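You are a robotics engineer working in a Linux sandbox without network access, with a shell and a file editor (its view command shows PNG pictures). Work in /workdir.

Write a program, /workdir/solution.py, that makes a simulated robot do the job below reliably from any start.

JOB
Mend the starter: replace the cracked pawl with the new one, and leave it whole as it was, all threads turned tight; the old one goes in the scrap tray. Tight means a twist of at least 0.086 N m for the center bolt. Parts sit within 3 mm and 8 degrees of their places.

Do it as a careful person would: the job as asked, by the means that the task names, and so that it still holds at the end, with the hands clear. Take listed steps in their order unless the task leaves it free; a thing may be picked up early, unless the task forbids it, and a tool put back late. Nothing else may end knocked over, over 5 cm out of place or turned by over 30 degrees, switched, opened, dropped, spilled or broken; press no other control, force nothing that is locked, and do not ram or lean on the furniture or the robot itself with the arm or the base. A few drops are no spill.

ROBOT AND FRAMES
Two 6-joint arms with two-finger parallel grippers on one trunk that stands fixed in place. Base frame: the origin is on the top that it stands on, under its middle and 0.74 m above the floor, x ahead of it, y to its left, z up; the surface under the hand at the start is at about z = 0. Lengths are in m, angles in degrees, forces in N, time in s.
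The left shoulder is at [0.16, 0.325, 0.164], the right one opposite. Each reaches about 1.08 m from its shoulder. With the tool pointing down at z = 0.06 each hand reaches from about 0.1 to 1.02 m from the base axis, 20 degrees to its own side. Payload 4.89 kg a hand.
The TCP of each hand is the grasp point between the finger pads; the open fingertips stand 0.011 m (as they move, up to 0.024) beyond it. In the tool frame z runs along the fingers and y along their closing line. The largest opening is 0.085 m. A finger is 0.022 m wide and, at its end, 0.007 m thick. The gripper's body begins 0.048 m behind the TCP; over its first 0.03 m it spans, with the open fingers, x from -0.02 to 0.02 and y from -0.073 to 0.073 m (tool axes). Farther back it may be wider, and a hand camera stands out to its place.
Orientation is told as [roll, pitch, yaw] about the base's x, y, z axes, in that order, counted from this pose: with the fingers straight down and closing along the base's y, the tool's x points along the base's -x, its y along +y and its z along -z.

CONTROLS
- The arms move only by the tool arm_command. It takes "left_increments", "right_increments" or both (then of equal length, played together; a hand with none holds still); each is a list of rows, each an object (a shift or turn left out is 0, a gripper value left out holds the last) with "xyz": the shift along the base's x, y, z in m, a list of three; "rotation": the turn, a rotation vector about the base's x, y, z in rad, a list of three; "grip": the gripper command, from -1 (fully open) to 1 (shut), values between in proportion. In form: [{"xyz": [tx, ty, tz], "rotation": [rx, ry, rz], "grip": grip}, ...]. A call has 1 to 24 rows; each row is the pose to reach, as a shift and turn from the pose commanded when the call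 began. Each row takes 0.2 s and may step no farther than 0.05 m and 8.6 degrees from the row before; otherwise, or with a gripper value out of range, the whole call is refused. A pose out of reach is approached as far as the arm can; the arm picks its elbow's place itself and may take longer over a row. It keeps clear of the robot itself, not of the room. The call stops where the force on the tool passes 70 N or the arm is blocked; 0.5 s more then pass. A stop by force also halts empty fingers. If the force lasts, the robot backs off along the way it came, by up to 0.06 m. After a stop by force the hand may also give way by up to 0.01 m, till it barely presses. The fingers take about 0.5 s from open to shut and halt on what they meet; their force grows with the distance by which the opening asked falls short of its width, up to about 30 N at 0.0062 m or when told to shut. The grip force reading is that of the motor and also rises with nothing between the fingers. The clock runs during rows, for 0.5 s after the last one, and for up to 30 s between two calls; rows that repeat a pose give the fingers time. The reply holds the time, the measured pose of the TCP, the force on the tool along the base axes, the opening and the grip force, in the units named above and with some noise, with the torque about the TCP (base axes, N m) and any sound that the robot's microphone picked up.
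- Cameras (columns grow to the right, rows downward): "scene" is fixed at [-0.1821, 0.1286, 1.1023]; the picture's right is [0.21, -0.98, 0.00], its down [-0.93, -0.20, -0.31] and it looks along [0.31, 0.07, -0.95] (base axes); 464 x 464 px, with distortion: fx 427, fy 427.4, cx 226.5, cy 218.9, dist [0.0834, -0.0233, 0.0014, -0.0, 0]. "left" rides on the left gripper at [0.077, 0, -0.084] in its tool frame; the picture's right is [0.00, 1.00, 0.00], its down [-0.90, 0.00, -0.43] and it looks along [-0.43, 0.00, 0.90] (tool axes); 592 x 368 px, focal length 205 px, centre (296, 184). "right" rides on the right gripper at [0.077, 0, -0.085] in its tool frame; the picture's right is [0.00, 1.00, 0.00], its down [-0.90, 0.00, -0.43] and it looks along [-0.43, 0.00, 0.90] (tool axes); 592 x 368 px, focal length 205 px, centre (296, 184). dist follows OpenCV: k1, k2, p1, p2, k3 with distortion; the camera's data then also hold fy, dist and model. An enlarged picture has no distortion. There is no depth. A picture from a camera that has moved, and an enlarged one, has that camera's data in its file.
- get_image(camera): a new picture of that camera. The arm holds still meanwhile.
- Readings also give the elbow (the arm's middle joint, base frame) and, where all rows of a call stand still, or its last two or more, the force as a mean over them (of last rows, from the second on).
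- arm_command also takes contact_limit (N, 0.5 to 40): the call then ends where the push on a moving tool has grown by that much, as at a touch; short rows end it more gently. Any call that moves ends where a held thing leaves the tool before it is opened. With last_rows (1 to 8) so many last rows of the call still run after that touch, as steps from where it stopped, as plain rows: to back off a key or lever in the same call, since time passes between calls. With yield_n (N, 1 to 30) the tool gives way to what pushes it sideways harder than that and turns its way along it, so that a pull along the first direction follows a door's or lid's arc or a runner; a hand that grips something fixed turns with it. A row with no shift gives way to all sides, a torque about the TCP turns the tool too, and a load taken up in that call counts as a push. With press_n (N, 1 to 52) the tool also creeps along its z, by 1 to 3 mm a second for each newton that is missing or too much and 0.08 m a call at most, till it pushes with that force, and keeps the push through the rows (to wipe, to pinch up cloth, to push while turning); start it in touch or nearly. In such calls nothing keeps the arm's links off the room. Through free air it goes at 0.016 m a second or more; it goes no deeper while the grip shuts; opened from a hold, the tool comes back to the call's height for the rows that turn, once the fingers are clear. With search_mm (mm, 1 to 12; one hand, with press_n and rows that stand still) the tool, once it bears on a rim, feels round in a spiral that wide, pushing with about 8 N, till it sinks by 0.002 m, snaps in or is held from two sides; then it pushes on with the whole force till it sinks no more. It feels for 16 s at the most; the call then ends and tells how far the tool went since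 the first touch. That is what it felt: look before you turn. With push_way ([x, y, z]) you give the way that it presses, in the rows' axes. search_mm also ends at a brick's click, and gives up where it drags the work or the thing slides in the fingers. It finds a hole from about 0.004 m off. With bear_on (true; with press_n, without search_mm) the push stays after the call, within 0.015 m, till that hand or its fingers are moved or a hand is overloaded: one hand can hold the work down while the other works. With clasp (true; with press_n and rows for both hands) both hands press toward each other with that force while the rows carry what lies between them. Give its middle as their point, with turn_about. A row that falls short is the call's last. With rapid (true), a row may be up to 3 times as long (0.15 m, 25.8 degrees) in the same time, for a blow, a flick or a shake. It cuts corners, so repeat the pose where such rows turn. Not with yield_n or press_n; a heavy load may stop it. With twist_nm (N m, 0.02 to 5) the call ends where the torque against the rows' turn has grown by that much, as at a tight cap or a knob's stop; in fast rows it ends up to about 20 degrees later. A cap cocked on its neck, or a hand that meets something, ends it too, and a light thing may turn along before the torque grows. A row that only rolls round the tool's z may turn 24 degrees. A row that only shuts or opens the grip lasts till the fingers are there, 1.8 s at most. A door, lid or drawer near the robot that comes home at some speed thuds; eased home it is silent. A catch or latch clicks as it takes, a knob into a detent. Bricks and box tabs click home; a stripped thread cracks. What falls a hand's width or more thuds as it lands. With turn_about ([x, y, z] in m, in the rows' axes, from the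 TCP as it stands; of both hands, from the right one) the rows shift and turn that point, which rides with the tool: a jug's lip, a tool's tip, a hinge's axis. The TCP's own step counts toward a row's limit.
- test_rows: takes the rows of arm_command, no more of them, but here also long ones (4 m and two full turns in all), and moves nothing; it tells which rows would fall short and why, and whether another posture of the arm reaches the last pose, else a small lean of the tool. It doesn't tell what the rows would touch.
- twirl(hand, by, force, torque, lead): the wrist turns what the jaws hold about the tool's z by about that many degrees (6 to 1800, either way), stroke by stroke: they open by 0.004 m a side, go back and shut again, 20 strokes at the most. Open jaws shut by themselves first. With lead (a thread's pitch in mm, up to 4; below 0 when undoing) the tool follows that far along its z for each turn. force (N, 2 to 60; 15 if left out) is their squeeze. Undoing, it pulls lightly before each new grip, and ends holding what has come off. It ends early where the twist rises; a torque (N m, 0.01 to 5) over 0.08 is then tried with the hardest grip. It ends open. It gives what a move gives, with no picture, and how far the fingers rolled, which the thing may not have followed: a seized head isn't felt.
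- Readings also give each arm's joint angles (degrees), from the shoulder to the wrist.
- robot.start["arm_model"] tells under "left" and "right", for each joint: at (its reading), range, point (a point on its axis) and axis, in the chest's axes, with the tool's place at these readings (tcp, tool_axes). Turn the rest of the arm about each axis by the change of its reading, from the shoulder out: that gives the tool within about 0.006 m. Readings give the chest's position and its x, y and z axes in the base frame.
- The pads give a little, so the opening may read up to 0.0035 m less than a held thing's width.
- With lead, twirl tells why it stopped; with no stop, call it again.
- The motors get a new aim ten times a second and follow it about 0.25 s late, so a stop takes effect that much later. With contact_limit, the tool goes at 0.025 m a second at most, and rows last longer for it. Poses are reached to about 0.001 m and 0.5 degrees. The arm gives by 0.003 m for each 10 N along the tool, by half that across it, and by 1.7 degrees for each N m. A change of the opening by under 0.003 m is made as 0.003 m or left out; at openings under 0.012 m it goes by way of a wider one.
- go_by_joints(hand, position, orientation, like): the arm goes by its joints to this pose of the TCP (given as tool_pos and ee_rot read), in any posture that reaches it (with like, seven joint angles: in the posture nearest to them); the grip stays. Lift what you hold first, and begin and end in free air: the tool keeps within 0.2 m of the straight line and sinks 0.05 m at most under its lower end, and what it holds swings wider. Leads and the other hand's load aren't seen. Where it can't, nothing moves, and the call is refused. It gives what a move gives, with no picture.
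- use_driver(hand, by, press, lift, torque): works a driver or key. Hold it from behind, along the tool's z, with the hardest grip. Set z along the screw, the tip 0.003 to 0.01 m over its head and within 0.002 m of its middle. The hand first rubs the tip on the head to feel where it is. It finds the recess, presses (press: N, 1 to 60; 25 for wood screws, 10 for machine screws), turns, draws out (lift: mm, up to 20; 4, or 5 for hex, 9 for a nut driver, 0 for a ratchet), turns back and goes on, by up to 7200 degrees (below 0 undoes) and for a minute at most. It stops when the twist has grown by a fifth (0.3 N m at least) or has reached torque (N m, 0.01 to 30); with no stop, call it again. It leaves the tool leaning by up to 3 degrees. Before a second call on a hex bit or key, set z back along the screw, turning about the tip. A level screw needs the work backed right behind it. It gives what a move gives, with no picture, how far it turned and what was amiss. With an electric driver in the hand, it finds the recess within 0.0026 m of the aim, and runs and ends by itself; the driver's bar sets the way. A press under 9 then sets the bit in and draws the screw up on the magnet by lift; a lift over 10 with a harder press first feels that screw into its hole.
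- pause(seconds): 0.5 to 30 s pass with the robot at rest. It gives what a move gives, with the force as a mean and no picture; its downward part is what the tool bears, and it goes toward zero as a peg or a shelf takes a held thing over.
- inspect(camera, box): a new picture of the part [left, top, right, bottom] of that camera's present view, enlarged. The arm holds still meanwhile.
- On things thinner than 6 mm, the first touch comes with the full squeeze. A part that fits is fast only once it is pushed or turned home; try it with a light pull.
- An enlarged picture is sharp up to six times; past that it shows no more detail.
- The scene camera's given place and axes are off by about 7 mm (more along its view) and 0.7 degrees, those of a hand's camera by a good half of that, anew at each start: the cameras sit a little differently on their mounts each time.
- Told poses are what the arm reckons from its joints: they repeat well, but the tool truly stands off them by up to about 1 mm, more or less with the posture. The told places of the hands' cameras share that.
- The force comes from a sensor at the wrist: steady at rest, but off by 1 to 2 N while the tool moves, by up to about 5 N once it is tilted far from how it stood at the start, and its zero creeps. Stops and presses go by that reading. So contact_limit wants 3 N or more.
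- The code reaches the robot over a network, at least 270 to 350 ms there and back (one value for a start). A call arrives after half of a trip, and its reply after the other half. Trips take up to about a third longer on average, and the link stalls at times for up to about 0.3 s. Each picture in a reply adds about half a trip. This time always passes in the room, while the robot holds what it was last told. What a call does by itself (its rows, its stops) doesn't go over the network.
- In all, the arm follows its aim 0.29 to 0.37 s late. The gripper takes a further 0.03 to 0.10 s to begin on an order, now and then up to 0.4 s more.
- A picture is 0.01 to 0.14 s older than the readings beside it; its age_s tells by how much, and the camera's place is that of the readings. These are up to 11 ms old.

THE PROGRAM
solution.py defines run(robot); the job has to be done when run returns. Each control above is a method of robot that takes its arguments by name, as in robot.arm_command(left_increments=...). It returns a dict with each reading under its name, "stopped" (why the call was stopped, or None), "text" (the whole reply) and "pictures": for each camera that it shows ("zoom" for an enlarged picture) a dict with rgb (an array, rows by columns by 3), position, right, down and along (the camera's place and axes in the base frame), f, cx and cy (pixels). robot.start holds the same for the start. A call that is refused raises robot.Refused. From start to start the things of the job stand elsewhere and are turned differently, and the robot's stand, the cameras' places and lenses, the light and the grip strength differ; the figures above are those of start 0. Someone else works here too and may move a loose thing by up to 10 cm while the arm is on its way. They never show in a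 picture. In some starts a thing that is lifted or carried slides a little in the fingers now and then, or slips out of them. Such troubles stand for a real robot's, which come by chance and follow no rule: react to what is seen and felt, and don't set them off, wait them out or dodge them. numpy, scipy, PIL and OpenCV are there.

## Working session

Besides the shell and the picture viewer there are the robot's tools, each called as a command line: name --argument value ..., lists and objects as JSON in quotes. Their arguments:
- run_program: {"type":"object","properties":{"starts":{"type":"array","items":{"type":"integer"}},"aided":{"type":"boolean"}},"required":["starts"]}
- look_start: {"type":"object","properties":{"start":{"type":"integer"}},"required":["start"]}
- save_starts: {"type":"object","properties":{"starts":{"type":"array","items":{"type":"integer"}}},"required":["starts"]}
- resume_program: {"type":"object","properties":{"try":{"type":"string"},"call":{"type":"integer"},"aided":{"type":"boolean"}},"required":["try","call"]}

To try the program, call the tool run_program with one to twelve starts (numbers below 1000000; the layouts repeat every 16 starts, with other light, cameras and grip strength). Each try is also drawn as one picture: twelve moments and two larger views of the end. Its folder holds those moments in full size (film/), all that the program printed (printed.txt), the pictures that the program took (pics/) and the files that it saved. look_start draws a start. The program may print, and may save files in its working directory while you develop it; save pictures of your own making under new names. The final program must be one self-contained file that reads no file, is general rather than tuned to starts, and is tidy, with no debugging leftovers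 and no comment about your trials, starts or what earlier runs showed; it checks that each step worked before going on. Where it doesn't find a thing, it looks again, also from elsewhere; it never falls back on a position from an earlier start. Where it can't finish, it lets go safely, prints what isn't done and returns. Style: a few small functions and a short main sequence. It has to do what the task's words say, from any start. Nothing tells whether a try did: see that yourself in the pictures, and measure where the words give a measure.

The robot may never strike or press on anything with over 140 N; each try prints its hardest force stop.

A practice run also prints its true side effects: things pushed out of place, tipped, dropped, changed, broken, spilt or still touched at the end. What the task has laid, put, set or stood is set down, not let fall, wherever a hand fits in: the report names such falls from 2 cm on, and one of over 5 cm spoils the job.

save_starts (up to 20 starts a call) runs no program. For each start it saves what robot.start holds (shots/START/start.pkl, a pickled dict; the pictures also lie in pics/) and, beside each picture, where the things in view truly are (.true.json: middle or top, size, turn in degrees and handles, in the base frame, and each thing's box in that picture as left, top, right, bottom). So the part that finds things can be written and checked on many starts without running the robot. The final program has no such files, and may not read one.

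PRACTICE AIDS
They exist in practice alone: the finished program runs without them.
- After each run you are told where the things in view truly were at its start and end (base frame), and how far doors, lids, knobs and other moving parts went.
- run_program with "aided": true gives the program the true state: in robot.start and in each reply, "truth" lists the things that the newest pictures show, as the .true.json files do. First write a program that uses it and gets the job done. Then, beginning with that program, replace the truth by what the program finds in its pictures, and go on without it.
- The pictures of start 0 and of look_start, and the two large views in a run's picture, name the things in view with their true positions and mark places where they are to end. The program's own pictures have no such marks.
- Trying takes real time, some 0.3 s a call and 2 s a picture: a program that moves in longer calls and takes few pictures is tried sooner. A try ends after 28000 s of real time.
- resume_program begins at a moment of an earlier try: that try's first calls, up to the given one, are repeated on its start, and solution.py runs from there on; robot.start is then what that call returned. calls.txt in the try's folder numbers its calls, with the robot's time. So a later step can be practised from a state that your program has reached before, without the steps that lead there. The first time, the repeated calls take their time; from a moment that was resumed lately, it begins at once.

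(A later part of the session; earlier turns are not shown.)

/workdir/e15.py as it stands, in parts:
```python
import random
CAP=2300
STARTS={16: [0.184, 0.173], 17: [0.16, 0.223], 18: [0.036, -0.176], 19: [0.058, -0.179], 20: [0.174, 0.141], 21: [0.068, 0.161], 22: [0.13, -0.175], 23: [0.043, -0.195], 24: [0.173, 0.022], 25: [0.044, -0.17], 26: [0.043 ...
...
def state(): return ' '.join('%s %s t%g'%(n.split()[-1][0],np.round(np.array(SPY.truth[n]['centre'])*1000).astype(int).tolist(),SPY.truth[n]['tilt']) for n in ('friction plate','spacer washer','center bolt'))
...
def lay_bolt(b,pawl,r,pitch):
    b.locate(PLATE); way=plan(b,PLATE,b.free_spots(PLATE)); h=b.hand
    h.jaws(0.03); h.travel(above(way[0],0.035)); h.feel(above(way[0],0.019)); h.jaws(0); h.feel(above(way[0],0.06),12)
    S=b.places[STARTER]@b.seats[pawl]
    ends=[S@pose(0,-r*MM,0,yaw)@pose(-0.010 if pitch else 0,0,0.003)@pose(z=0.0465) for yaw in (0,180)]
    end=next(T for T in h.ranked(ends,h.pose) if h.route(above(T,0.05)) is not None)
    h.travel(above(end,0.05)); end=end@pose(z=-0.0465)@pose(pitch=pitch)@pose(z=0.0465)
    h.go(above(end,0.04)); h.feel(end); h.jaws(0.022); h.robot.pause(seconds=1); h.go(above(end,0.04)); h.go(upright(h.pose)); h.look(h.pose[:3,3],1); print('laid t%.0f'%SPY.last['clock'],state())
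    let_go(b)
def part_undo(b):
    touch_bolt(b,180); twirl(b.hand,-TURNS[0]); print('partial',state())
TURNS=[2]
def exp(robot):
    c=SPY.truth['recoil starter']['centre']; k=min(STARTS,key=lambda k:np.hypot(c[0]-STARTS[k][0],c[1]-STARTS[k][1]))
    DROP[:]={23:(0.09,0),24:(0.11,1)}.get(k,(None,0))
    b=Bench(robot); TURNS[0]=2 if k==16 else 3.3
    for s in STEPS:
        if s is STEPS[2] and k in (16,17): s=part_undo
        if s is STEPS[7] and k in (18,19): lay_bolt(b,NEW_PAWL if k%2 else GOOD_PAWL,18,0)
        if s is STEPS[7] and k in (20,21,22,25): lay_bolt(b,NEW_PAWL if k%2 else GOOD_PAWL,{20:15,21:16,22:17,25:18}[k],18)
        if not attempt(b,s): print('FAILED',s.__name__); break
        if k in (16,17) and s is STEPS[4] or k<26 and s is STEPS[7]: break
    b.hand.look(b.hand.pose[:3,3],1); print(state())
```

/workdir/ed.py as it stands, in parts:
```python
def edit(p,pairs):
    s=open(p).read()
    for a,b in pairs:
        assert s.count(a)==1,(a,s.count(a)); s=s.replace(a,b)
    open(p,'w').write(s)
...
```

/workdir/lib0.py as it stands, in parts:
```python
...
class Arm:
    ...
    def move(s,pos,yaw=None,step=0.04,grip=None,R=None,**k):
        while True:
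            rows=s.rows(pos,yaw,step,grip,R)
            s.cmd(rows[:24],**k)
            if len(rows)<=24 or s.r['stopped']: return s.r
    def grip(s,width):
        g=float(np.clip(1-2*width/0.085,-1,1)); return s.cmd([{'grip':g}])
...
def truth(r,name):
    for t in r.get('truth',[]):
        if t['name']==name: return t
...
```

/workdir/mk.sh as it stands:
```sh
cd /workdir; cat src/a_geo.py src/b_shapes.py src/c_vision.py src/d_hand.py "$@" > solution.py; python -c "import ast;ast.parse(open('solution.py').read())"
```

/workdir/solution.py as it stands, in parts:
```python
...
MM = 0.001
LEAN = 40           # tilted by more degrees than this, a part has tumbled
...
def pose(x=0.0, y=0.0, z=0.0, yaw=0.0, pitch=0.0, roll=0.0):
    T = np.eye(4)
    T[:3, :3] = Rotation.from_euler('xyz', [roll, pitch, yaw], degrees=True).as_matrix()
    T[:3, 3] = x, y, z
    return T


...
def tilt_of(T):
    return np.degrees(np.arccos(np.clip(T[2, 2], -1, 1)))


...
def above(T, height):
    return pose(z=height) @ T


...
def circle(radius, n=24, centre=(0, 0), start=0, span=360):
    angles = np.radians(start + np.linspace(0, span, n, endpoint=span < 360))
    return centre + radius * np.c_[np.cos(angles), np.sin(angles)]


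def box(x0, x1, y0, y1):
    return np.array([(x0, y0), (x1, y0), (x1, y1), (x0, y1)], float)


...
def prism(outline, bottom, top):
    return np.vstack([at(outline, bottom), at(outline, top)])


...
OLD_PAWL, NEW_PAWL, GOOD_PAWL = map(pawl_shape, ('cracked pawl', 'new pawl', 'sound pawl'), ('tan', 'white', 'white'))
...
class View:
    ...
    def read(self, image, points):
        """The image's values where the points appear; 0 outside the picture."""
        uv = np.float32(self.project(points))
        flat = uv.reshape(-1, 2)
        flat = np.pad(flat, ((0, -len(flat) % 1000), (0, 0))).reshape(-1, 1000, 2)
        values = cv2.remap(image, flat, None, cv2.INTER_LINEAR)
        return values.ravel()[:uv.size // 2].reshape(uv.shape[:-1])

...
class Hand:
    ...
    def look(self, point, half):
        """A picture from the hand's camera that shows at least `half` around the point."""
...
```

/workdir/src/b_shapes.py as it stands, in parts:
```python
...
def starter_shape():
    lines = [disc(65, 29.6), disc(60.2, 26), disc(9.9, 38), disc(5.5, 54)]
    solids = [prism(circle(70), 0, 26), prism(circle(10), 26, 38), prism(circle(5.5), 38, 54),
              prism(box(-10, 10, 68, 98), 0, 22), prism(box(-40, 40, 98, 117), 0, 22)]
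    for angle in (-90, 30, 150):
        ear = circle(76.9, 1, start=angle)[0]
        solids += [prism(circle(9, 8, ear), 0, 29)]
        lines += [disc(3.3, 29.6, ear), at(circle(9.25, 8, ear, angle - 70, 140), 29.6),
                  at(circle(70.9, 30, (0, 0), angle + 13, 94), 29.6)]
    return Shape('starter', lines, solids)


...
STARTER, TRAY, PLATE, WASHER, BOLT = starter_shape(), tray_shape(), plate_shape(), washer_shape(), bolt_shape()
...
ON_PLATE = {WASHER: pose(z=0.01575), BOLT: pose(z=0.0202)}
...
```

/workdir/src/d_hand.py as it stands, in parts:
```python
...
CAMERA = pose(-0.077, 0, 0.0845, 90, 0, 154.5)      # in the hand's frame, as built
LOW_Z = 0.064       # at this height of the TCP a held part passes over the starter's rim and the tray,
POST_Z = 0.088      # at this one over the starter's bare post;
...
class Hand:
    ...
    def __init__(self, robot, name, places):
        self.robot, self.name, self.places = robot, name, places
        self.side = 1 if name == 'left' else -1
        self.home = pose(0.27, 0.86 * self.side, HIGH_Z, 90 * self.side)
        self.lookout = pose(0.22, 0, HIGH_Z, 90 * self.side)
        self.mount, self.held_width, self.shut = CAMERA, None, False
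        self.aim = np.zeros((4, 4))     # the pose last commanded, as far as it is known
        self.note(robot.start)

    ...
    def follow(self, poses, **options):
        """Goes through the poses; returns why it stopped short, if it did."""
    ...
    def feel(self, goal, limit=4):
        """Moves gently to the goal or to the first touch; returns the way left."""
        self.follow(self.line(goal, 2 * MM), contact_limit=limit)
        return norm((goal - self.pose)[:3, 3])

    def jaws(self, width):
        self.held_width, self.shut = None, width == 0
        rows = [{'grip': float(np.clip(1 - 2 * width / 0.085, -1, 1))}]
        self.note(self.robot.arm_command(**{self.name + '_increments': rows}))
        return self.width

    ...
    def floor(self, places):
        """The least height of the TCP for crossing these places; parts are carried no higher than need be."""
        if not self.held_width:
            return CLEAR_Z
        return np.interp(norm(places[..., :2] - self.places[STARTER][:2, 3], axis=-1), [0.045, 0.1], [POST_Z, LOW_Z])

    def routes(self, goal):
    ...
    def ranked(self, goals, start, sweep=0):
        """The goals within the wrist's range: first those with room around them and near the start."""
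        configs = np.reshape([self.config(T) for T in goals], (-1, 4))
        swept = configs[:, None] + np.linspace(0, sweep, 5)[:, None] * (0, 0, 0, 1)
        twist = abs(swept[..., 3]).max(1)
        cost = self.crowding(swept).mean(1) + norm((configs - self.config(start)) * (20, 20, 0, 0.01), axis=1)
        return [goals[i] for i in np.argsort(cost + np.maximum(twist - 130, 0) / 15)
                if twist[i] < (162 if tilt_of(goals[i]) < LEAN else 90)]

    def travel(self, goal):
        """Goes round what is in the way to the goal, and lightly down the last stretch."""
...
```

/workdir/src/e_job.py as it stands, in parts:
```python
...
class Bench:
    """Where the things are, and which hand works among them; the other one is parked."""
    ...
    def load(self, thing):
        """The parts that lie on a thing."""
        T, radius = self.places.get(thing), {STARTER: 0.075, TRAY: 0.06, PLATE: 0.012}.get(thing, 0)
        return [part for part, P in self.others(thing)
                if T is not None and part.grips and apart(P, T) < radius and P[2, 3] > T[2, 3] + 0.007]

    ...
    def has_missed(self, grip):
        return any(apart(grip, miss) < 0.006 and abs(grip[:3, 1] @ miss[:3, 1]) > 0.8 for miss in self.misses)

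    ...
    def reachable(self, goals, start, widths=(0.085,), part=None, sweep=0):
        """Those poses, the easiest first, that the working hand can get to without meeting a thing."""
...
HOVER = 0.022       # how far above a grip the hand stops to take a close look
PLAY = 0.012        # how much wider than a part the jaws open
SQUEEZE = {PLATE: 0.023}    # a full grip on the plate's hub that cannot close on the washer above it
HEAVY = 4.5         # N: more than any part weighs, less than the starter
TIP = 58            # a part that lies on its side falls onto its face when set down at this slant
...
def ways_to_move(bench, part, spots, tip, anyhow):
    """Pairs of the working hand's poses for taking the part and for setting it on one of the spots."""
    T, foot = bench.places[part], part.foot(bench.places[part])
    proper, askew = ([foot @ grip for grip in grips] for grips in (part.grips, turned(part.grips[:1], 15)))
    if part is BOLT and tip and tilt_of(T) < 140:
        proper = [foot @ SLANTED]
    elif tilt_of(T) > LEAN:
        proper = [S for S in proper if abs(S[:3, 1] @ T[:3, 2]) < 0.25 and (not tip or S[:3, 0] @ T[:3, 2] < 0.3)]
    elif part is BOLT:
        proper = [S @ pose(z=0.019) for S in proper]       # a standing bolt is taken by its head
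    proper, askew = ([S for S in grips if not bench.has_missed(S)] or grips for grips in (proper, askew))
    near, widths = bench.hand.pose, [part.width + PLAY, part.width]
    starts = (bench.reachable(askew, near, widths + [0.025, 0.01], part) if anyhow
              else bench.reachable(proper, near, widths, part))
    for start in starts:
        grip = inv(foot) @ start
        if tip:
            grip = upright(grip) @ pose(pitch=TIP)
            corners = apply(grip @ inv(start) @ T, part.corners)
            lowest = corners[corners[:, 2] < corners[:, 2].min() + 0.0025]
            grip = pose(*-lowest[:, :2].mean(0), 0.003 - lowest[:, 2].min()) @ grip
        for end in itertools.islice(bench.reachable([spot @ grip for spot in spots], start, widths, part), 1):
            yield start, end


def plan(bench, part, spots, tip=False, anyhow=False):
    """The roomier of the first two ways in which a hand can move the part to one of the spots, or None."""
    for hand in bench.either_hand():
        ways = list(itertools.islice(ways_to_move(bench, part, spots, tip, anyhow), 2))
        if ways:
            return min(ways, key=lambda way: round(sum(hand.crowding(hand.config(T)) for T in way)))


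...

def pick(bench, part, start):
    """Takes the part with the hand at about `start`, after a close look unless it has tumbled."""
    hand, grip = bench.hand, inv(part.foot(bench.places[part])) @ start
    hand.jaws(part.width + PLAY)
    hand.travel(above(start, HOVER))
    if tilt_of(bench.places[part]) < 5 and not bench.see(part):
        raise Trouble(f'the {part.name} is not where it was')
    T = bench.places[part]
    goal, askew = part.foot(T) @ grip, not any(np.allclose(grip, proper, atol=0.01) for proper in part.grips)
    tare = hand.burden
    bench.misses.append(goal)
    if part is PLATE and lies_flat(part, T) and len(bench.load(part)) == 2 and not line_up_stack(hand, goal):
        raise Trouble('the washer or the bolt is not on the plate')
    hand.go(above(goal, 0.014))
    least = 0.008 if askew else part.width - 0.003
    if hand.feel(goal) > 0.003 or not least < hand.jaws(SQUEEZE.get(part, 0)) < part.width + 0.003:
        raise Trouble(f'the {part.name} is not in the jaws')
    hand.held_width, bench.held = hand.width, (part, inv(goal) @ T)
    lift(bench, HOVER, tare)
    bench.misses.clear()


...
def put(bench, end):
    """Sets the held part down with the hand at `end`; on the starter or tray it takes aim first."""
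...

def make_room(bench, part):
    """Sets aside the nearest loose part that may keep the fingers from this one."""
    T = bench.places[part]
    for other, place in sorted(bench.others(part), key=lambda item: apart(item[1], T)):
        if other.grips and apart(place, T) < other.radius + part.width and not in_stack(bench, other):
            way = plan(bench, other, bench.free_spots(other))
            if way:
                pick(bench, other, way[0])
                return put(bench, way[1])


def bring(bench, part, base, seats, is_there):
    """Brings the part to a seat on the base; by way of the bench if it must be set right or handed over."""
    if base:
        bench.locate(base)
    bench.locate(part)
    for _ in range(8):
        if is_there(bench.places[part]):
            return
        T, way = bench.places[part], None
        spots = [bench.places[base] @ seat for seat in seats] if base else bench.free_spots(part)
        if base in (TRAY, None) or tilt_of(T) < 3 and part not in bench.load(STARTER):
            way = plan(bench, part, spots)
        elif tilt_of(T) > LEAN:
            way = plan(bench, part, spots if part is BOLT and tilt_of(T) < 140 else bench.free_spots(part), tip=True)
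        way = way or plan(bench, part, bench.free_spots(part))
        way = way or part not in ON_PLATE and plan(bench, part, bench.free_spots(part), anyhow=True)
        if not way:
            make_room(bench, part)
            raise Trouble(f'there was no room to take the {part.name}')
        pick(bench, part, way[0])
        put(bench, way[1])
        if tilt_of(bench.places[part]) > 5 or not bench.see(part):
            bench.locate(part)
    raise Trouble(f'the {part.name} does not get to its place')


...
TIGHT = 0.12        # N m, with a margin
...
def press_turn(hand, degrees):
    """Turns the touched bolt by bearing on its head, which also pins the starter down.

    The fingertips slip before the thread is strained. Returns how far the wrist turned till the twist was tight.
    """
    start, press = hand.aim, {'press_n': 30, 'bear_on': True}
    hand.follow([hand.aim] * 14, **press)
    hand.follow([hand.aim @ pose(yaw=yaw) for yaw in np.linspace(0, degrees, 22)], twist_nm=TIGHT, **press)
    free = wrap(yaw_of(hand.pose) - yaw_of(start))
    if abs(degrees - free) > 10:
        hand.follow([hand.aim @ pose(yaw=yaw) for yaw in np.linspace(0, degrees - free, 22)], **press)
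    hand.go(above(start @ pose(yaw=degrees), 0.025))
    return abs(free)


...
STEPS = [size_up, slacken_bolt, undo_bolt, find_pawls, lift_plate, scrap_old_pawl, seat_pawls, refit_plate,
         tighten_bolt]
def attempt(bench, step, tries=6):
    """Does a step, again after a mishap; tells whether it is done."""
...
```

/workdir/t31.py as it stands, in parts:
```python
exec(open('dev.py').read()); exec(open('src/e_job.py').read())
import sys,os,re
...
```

View /workdir/m.png

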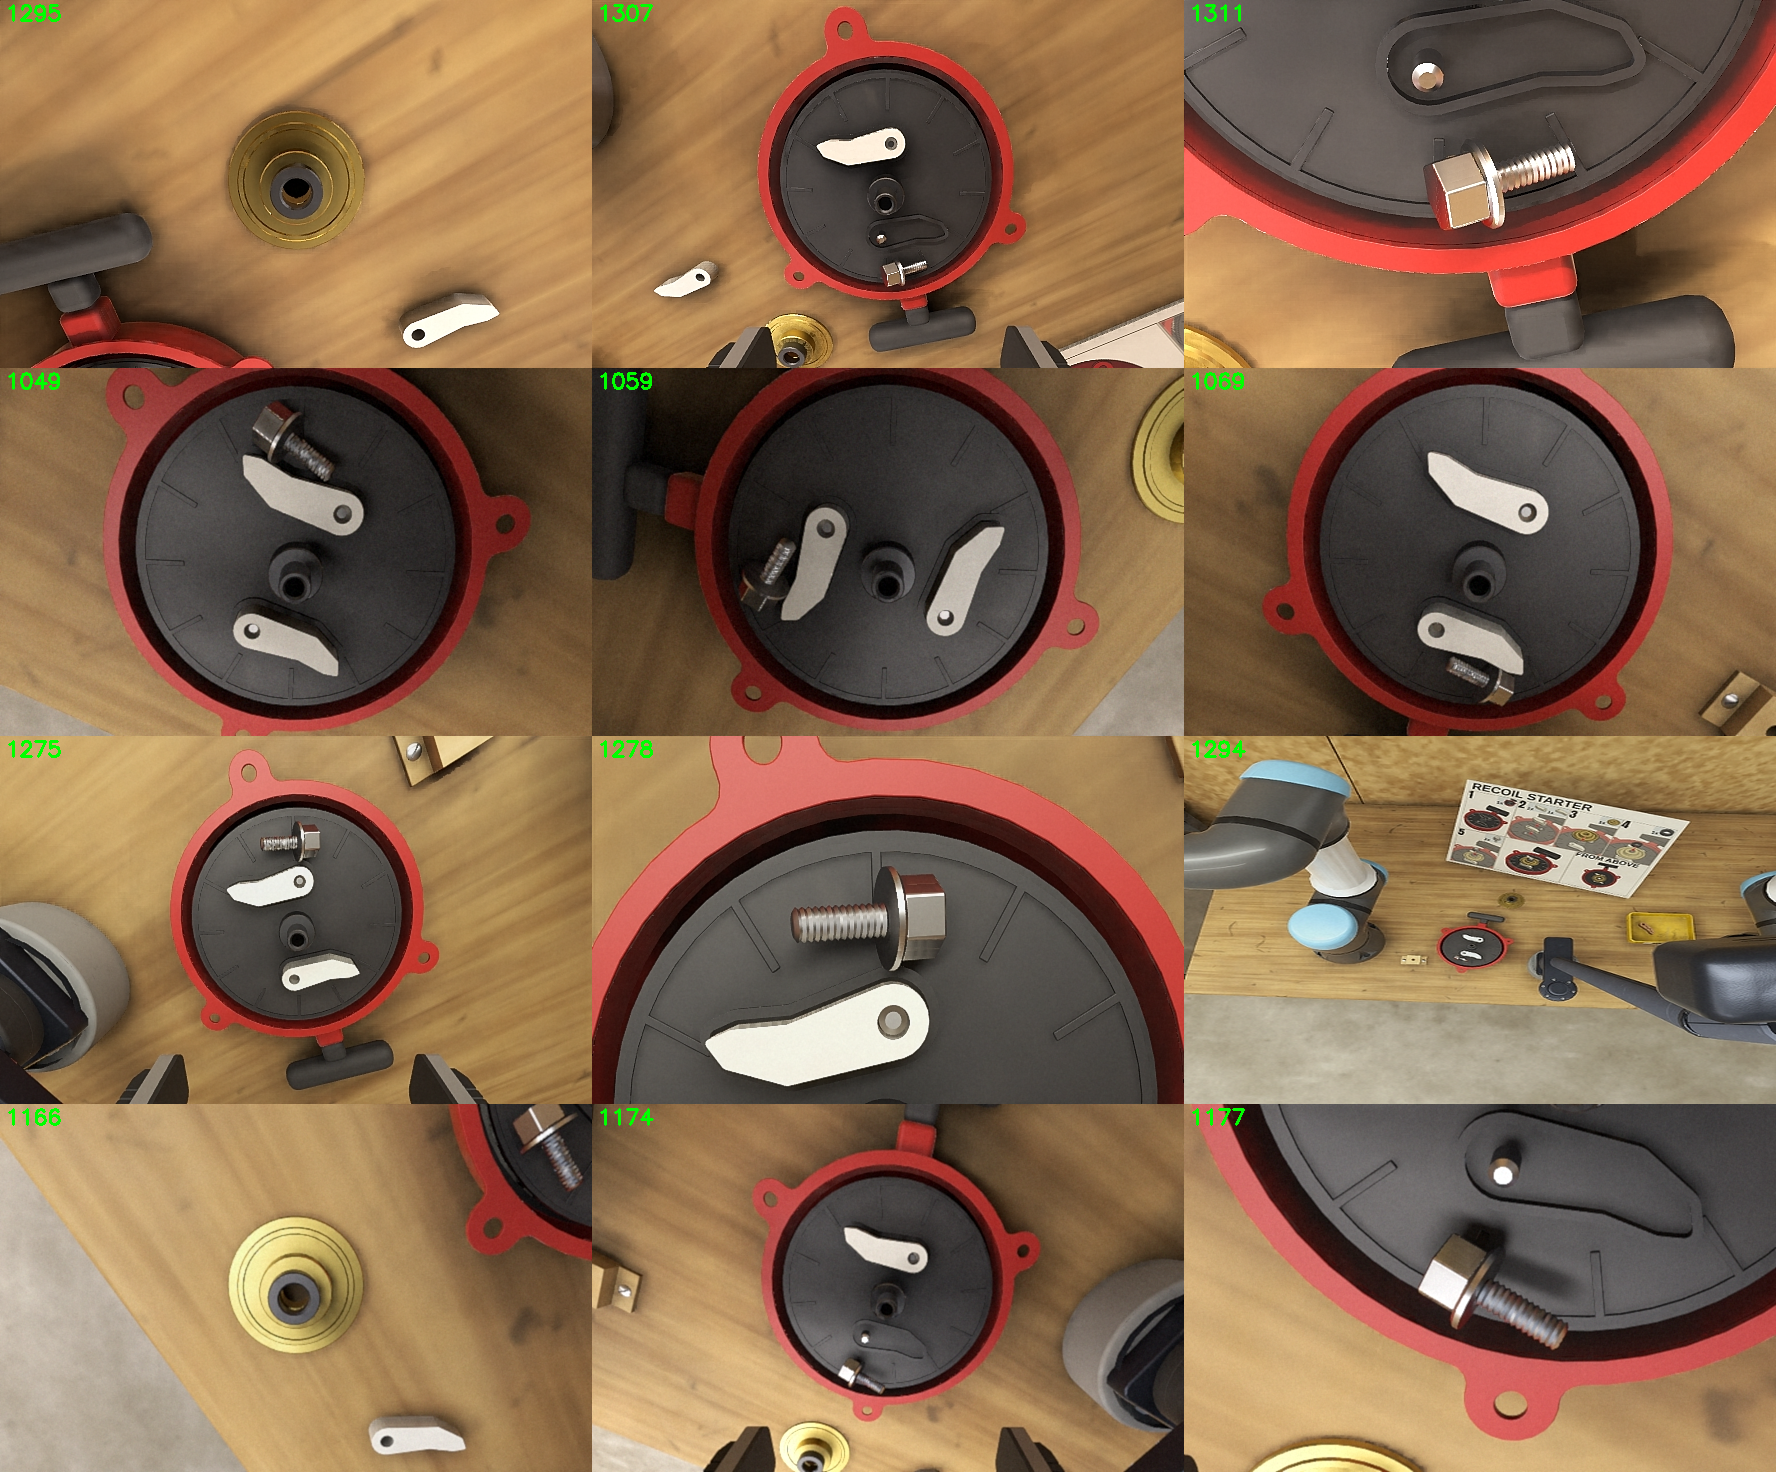

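```bash
cd /workdir; cp -r src src_v5; cat > p7.py <<'E'
from ed import edit
edit('src/b_shapes.py',[
("""              prism(box(-10, 10, 68, 98), 0, 22), prism(box(-40, 40, 98, 117), 0, 22)]
""","""              prism(box(-10, 10, 68, 98), 0, 22), prism(box(-40, 40, 98, 117), 0, 22),
              prism(circle(2.5, 8, (-9, -25)), 26, 36), prism(circle(2.5, 8, (9, 25)), 26, 36)]
"""),
])
edit('src/d_hand.py',[
("""        self.mount, self.held_width, self.shut = CAMERA, None, False
""","""        self.mount, self.held_width, self.shut = CAMERA, None, False
        self.overhang = 0               # how much lower than usual the held part hangs
"""),
("""        return np.interp(norm(places[..., :2] - self.places[STARTER][:2, 3], axis=-1), [0.045, 0.1], [POST_Z, LOW_Z])
""","""        from_post = norm(places[..., :2] - self.places[STARTER][:2, 3], axis=-1)
        return np.interp(from_post, [0.045, 0.1], [POST_Z, LOW_Z]) + self.overhang
"""),
("""(162 if tilt_of(goals[i]) < LEAN else 90)]""","""np.interp(tilt_of(goals[i]), [5, 35, 50], [162, 125, 90])]"""),
])
edit('src/e_job.py',[
('''    """Pairs of the working hand's poses for taking the part and for setting it on one of the spots."""''',
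 '''    """The working hand's poses for taking the part and for setting it on one of the spots, with its width."""'''),
("""    proper, askew = ([S for S in grips if not bench.has_missed(S)] or grips for grips in (proper, askew))
    near, widths = bench.hand.pose, [part.width + PLAY, part.width]
    starts = (bench.reachable(askew, near, widths + [0.025, 0.01], part) if anyhow
              else bench.reachable(proper, near, widths, part))
    for start in starts:
""","""    grips, width = (askew, max(part.width, 0.038)) if anyhow else (proper, part.width)
    untried, widths = [S for S in grips if not bench.has_missed(S)], [width + PLAY, width]
    grips = untried if untried or part is BOLT else grips
    for start in bench.reachable(grips, bench.hand.pose, widths + [0.025, 0.01] * anyhow, part):
"""),
("""            yield start, end
""","""            yield start, end, width
"""),
("""for T in way)))""","""for T in way[:2])))"""),
("def pick(bench, part, start):","def pick(bench, part, start, width):"),
("""    hand.jaws(part.width + PLAY)
    hand.travel(above(start, HOVER))
""","""    bench.misses.append(start)
    hand.jaws(width + PLAY)
    hand.travel(above(start, HOVER))
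"""),
("""    tare = hand.burden
    bench.misses.append(goal)
""","""    tare = hand.burden
"""),
("""    least = 0.008 if askew else part.width - 0.003
    if hand.feel(goal) > 0.003 or not least < hand.jaws(SQUEEZE.get(part, 0)) < part.width + 0.003:
""","""    least = 0.008 if askew or width > part.width else width - 0.003
    if hand.feel(goal) > 0.003 or not least < hand.jaws(SQUEEZE.get(part, 0)) < width + 0.003:
"""),
("""    hand.held_width, bench.held = hand.width, (part, inv(goal) @ T)
""","""    hand.held_width, hand.overhang, bench.held = hand.width, max(grip[2, 3] - 0.03, 0), (part, inv(goal) @ T)
"""),
("""def make_room(bench, part):""",'''def move(bench, part, start, end, width):
    pick(bench, part, start, width)
    put(bench, end)


def make_room(bench, part):'''),
("""                pick(bench, other, way[0])
                return put(bench, way[1])
""","""                return move(bench, other, *way)
"""),
("""        elif tilt_of(T) > LEAN:
            way = plan(""","""        elif tilt_of(T) > LEAN and not (part is BOLT and part in bench.load(STARTER)):
            way = plan("""),
("""part not in ON_PLATE and plan(""","""part is not WASHER and plan("""),
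("""        if not way:
            make_room(bench, part)
""","""        if not way:
            bench.misses.clear()
            make_room(bench, part)
"""),
("""        pick(bench, part, way[0])
        put(bench, way[1])
""","""        move(bench, part, *way)
"""),
("""    hand.follow([hand.aim @ pose(yaw=yaw) for yaw in np.linspace(0, degrees, 22)], twist_nm=TIGHT, **press)
""","""    felt = hand.follow([hand.aim @ pose(yaw=yaw) for yaw in np.linspace(0, degrees, 22)], twist_nm=TIGHT, **press)
"""),
("""    return abs(free)
""","""    return abs(free if 'torque' in (felt or '') else degrees)
"""),
])
E
python p7.py; sh mk.sh src/e_job.py; awk 'length>120' solution.py; grep -h -B1 press_turn runs/03[4-7]*/log.txt | grep -v '^--' | cut -d' ' -f3- | cut -c1-60 | awk '/press_turn/{print prev " => " ($2<30?"<30":">=30")} {prev=substr($0,1,40)}' | sed 's/[0-9.]\+ |.*=>/N =>/' | sort | uniq -c
```

```text
      2    stop: stopped in row 10 (left hand):  => >=30
      1    stop: stopped in row 13 (left hand):  => >=30
      1    stop: stopped in row 22 (right hand): => >=30
      1    stop: stopped in row 3 (right hand):  => <30
      3    stop: stopped in row 4 (left hand): t => <30
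      1    stop: stopped in row 4 (right hand):  => <30
      7 touch_bolt -N => >=30
     29 touch_bolt N => >=30
```

```bash
cd /workdir; for f in runs/0[23]*/log.txt; do grep -B3 press_turn $f | awk -v f=$f '/press_turn/{ if ($4<30) print f, (t?"torque":"NO " last), $4; t=0; next} /torque grew/{t=1} {last=substr($0,1,100)}'; done | awk '{print $2}' | sort | uniq -c;  for f in runs/0[23]*/log.txt; do grep -B3 press_turn $f | awk -v f=$f '/press_turn/{ if ($4<30 && !t) print f, last, $4; t=0; next} /torque grew/{t=1} {last=substr($0,1,140)}'; done | head; grep -n "PLATE" src/e_job.py | grep -n anyhow; sed -n '/^def bring/,/^# ---/p' src/e_job.py
```

```text
     72 NO
     62 torque
runs/020_start0/log.txt [40 89] touch_bolt 0.1 | bolt [168, 173, 53] y-90 t0; washer [168, 173, 54] y-90 t0; plate [168, 173, 44] y-90 t0; starter [184, 173, 27] y- -0.01
runs/020_start0/log.txt [363 1098] touch_bolt -0.1 | bolt [165, 174, 53] y-22 t0; washer [165, 174, 54] y-74 t0; plate [166, 174, 44] y-71 t0; starter [181, 179, 27 0.16999999999999998
runs/020_start3/log.txt [40 85] touch_bolt 0.4 | bolt [74, -179, 53] y91 t0; washer [74, -179, 54] y91 t0; plate [74, -179, 44] y91 t0; starter [58, -179, 27] y91 t -0.04
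runs/020_start3/log.txt [261 612] touch_bolt -3.2 | bolt [-67, -136, 10] y-126 t105; washer [61, -190, 50] y89 t39; plate [76, -178, 44] y86 t0; starter [59, -178,  0.09999999999999999
runs/025_start3/log.txt [45 78] touch_bolt 0.2 | bolt [74, -179, 53] y91 t0; washer [74, -179, 54] y91 t0; plate [74, -179, 44] y91 t0; starter [58, -179, 27] y91 t -0.02
runs/025_start4/log.txt [47 82] touch_bolt 0.2 | bolt [159, 146, 53] y-108 t0; washer [159, 146, 54] y-108 t0; plate [159, 146, 44] y-108 t0; starter [174, 141, 27] -0.04
runs/028_start33/log.txt [52 87] touch_bolt 0.8 | bolt [145, 216, 53] y-66 t0; washer [145, 216, 54] y-66 t0; plate [145, 216, 44] y-66 t0; starter [160, 223, 27] y- -0.05
runs/028_start33/log.txt [417 809] touch_bolt 1.3 | bolt [142, 216, 54] y-110 t0; washer [142, 216, 54] y-81 t0; plate [142, 216, 44] y-81 t0; starter [157, 223, 27] 0.0
runs/028_start33/log.txt [430 835] touch_bolt 0.9 | bolt [142, 216, 53] y101 t0; washer [142, 216, 54] y-81 t0; plate [142, 216, 44] y-81 t0; starter [157, 223, 27]  0.049999999999999996
runs/028_start33/log.txt [443 861] touch_bolt 0.8 | bolt [142, 216, 53] y40 t0; washer [142, 217, 54] y-81 t0; plate [142, 217, 44] y-81 t0; starter [157, 223, 27] y 0.020000000000000004
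def bring(bench, part, base, seats, is_there):
    """Brings the part to a seat on the base; by way of the bench if it must be set right or handed over."""
    if base:
        bench.locate(base)
    bench.locate(part)
    for _ in range(8):
        if is_there(bench.places[part]):
            return
        T, way = bench.places[part], None
        spots = [bench.places[base] @ seat for seat in seats] if base else bench.free_spots(part)
        if base in (TRAY, None) or tilt_of(T) < 3 and part not in bench.load(STARTER):
            way = plan(bench, part, spots)
        elif tilt_of(T) > LEAN and not (part is BOLT and part in bench.load(STARTER)):
            way = plan(bench, part, spots if part is BOLT and tilt_of(T) < 140 else bench.free_spots(part), tip=True)
        way = way or plan(bench, part, bench.free_spots(part))
        way = way or part is not WASHER and plan(bench, part, bench.free_spots(part), anyhow=True)
        if not way:
            bench.misses.clear()
            make_room(bench, part)
            raise Trouble(f'there was no room to take the {part.name}')
        move(bench, part, *way)
        if tilt_of(bench.places[part]) > 5 or not bench.see(part):
            bench.locate(part)
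    raise Trouble(f'the {part.name} does not get to its place')


# ---------------------------------------------------------------- the bolt
```

```bash
cd /workdir; for f in runs/03*/log.txt; do grep -B3 press_turn $f | awk -v f=$f '/press_turn/{ if ($4<30) print (t?"torque":"NO"); t=0; next} /torque grew/{t=1}'; done | sort | uniq -c
python - <<'E'
from ed import edit
edit('src/e_job.py',[
("""    grips, width = (askew, max(part.width, 0.038)) if anyhow else (proper, part.width)
""","""    grips, width = askew if anyhow else proper, BOLT_SPAN if anyhow and part is BOLT else part.width
"""),
("""HEAVY = 4.5 ""","""BOLT_SPAN = 0.038   # jaws this wide take in a lying bolt whichever way it points
HEAVY = 4.5 """),
])
s=open('e15.py').read()
s=s[:s.index('def part_undo')]
s=s.replace("ends=[S@pose(0,-r*MM,0,yaw)","ends=[S@(pose(0,-r*MM,0,yaw) if r else pose(0.036,0.03,0,yaw+YAW[0]))")
s+='''YAW=[0]
def exp(robot):
    c=SPY.truth['recoil starter']['centre']; k=min(STARTS,key=lambda k:np.hypot(c[0]-STARTS[k][0],c[1]-STARTS[k][1]))
    b=Bench(robot); YAW[0]=k*50
    for s in STEPS if k<18 else STEPS[:5]:
        if not attempt(b,s): print('FAILED',s.__name__); return
    if k>=18:
        lay_bolt(b,NEW_PAWL if k%2 else GOOD_PAWL,{18:18,19:18,20:15,21:16,22:17,23:15,24:17,25:18}.get(k,0),18*(k>19))
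        if not attempt(b,lift_plate): print('FAILED')
    b.hand.look(b.hand.pose[:3,3],1); print(state())
'''
open('e16.py','w').write(s.replace('CAP=2300','CAP=1500'))
E
sh mk.sh src/e_job.py; awk 'length>120' solution.py; sh mk.sh src/e_job.py src/dbg.py e16.py; sed -n '/^def ways_to_move/,/^def line_up/p;/^def pick/,/^def aim/p' src/e_job.py
```

```text
     62 torque
def ways_to_move(bench, part, spots, tip, anyhow):
    """The working hand's poses for taking the part and for setting it on one of the spots, with its width."""
    T, foot = bench.places[part], part.foot(bench.places[part])
    proper, askew = ([foot @ grip for grip in grips] for grips in (part.grips, turned(part.grips[:1], 15)))
    if part is BOLT and tip and tilt_of(T) < 140:
        proper = [foot @ SLANTED]
    elif tilt_of(T) > LEAN:
        proper = [S for S in proper if abs(S[:3, 1] @ T[:3, 2]) < 0.25 and (not tip or S[:3, 0] @ T[:3, 2] < 0.3)]
    elif part is BOLT:
        proper = [S @ pose(z=0.019) for S in proper]       # a standing bolt is taken by its head
    grips, width = askew if anyhow else proper, BOLT_SPAN if anyhow and part is BOLT else part.width
    untried, widths = [S for S in grips if not bench.has_missed(S)], [width + PLAY, width]
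    grips = untried if untried or part is BOLT else grips
    for start in bench.reachable(grips, bench.hand.pose, widths + [0.025, 0.01] * anyhow, part):
        grip = inv(foot) @ start
        if tip:
            grip = upright(grip) @ pose(pitch=TIP)
            corners = apply(grip @ inv(start) @ T, part.corners)
            lowest = corners[corners[:, 2] < corners[:, 2].min() + 0.0025]
            grip = pose(*-lowest[:, :2].mean(0), 0.003 - lowest[:, 2].min()) @ grip
        for end in itertools.islice(bench.reachable([spot @ grip for spot in spots], start, widths, part), 1):
            yield start, end, width


def plan(bench, part, spots, tip=False, anyhow=False):
    """The roomier of the first two ways in which a hand can move the part to one of the spots, or None."""
    for hand in bench.either_hand():
        ways = list(itertools.islice(ways_to_move(bench, part, spots, tip, anyhow), 2))
        if ways:
            return min(ways, key=lambda way: round(sum(hand.crowding(hand.config(T)) for T in way[:2])))


def line_up_stack(hand, goal):
def pick(bench, part, start, width):
    """Takes the part with the hand at about `start`, after a close look unless it has tumbled."""
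    hand, grip = bench.hand, inv(part.foot(bench.places[part])) @ start
    bench.misses.append(start)
    hand.jaws(width + PLAY)
    hand.travel(above(start, HOVER))
    if tilt_of(bench.places[part]) < 5 and not bench.see(part):
        raise Trouble(f'the {part.name} is not where it was')
    T = bench.places[part]
    goal, askew = part.foot(T) @ grip, not any(np.allclose(grip, proper, atol=0.01) for proper in part.grips)
    tare = hand.burden
    if part is PLATE and lies_flat(part, T) and len(bench.load(part)) == 2 and not line_up_stack(hand, goal):
        raise Trouble('the washer or the bolt is not on the plate')
    hand.go(above(goal, 0.014))
    least = 0.008 if askew or width > part.width else width - 0.003
    if hand.feel(goal) > 0.003 or not least < hand.jaws(SQUEEZE.get(part, 0)) < width + 0.003:
        raise Trouble(f'the {part.name} is not in the jaws')
    hand.held_width, hand.overhang, bench.held = hand.width, max(grip[2, 3] - 0.03, 0), (part, inv(goal) @ T)
    lift(bench, HOVER, tare)
    bench.misses.clear()


def aim(bench, base, seat):
```

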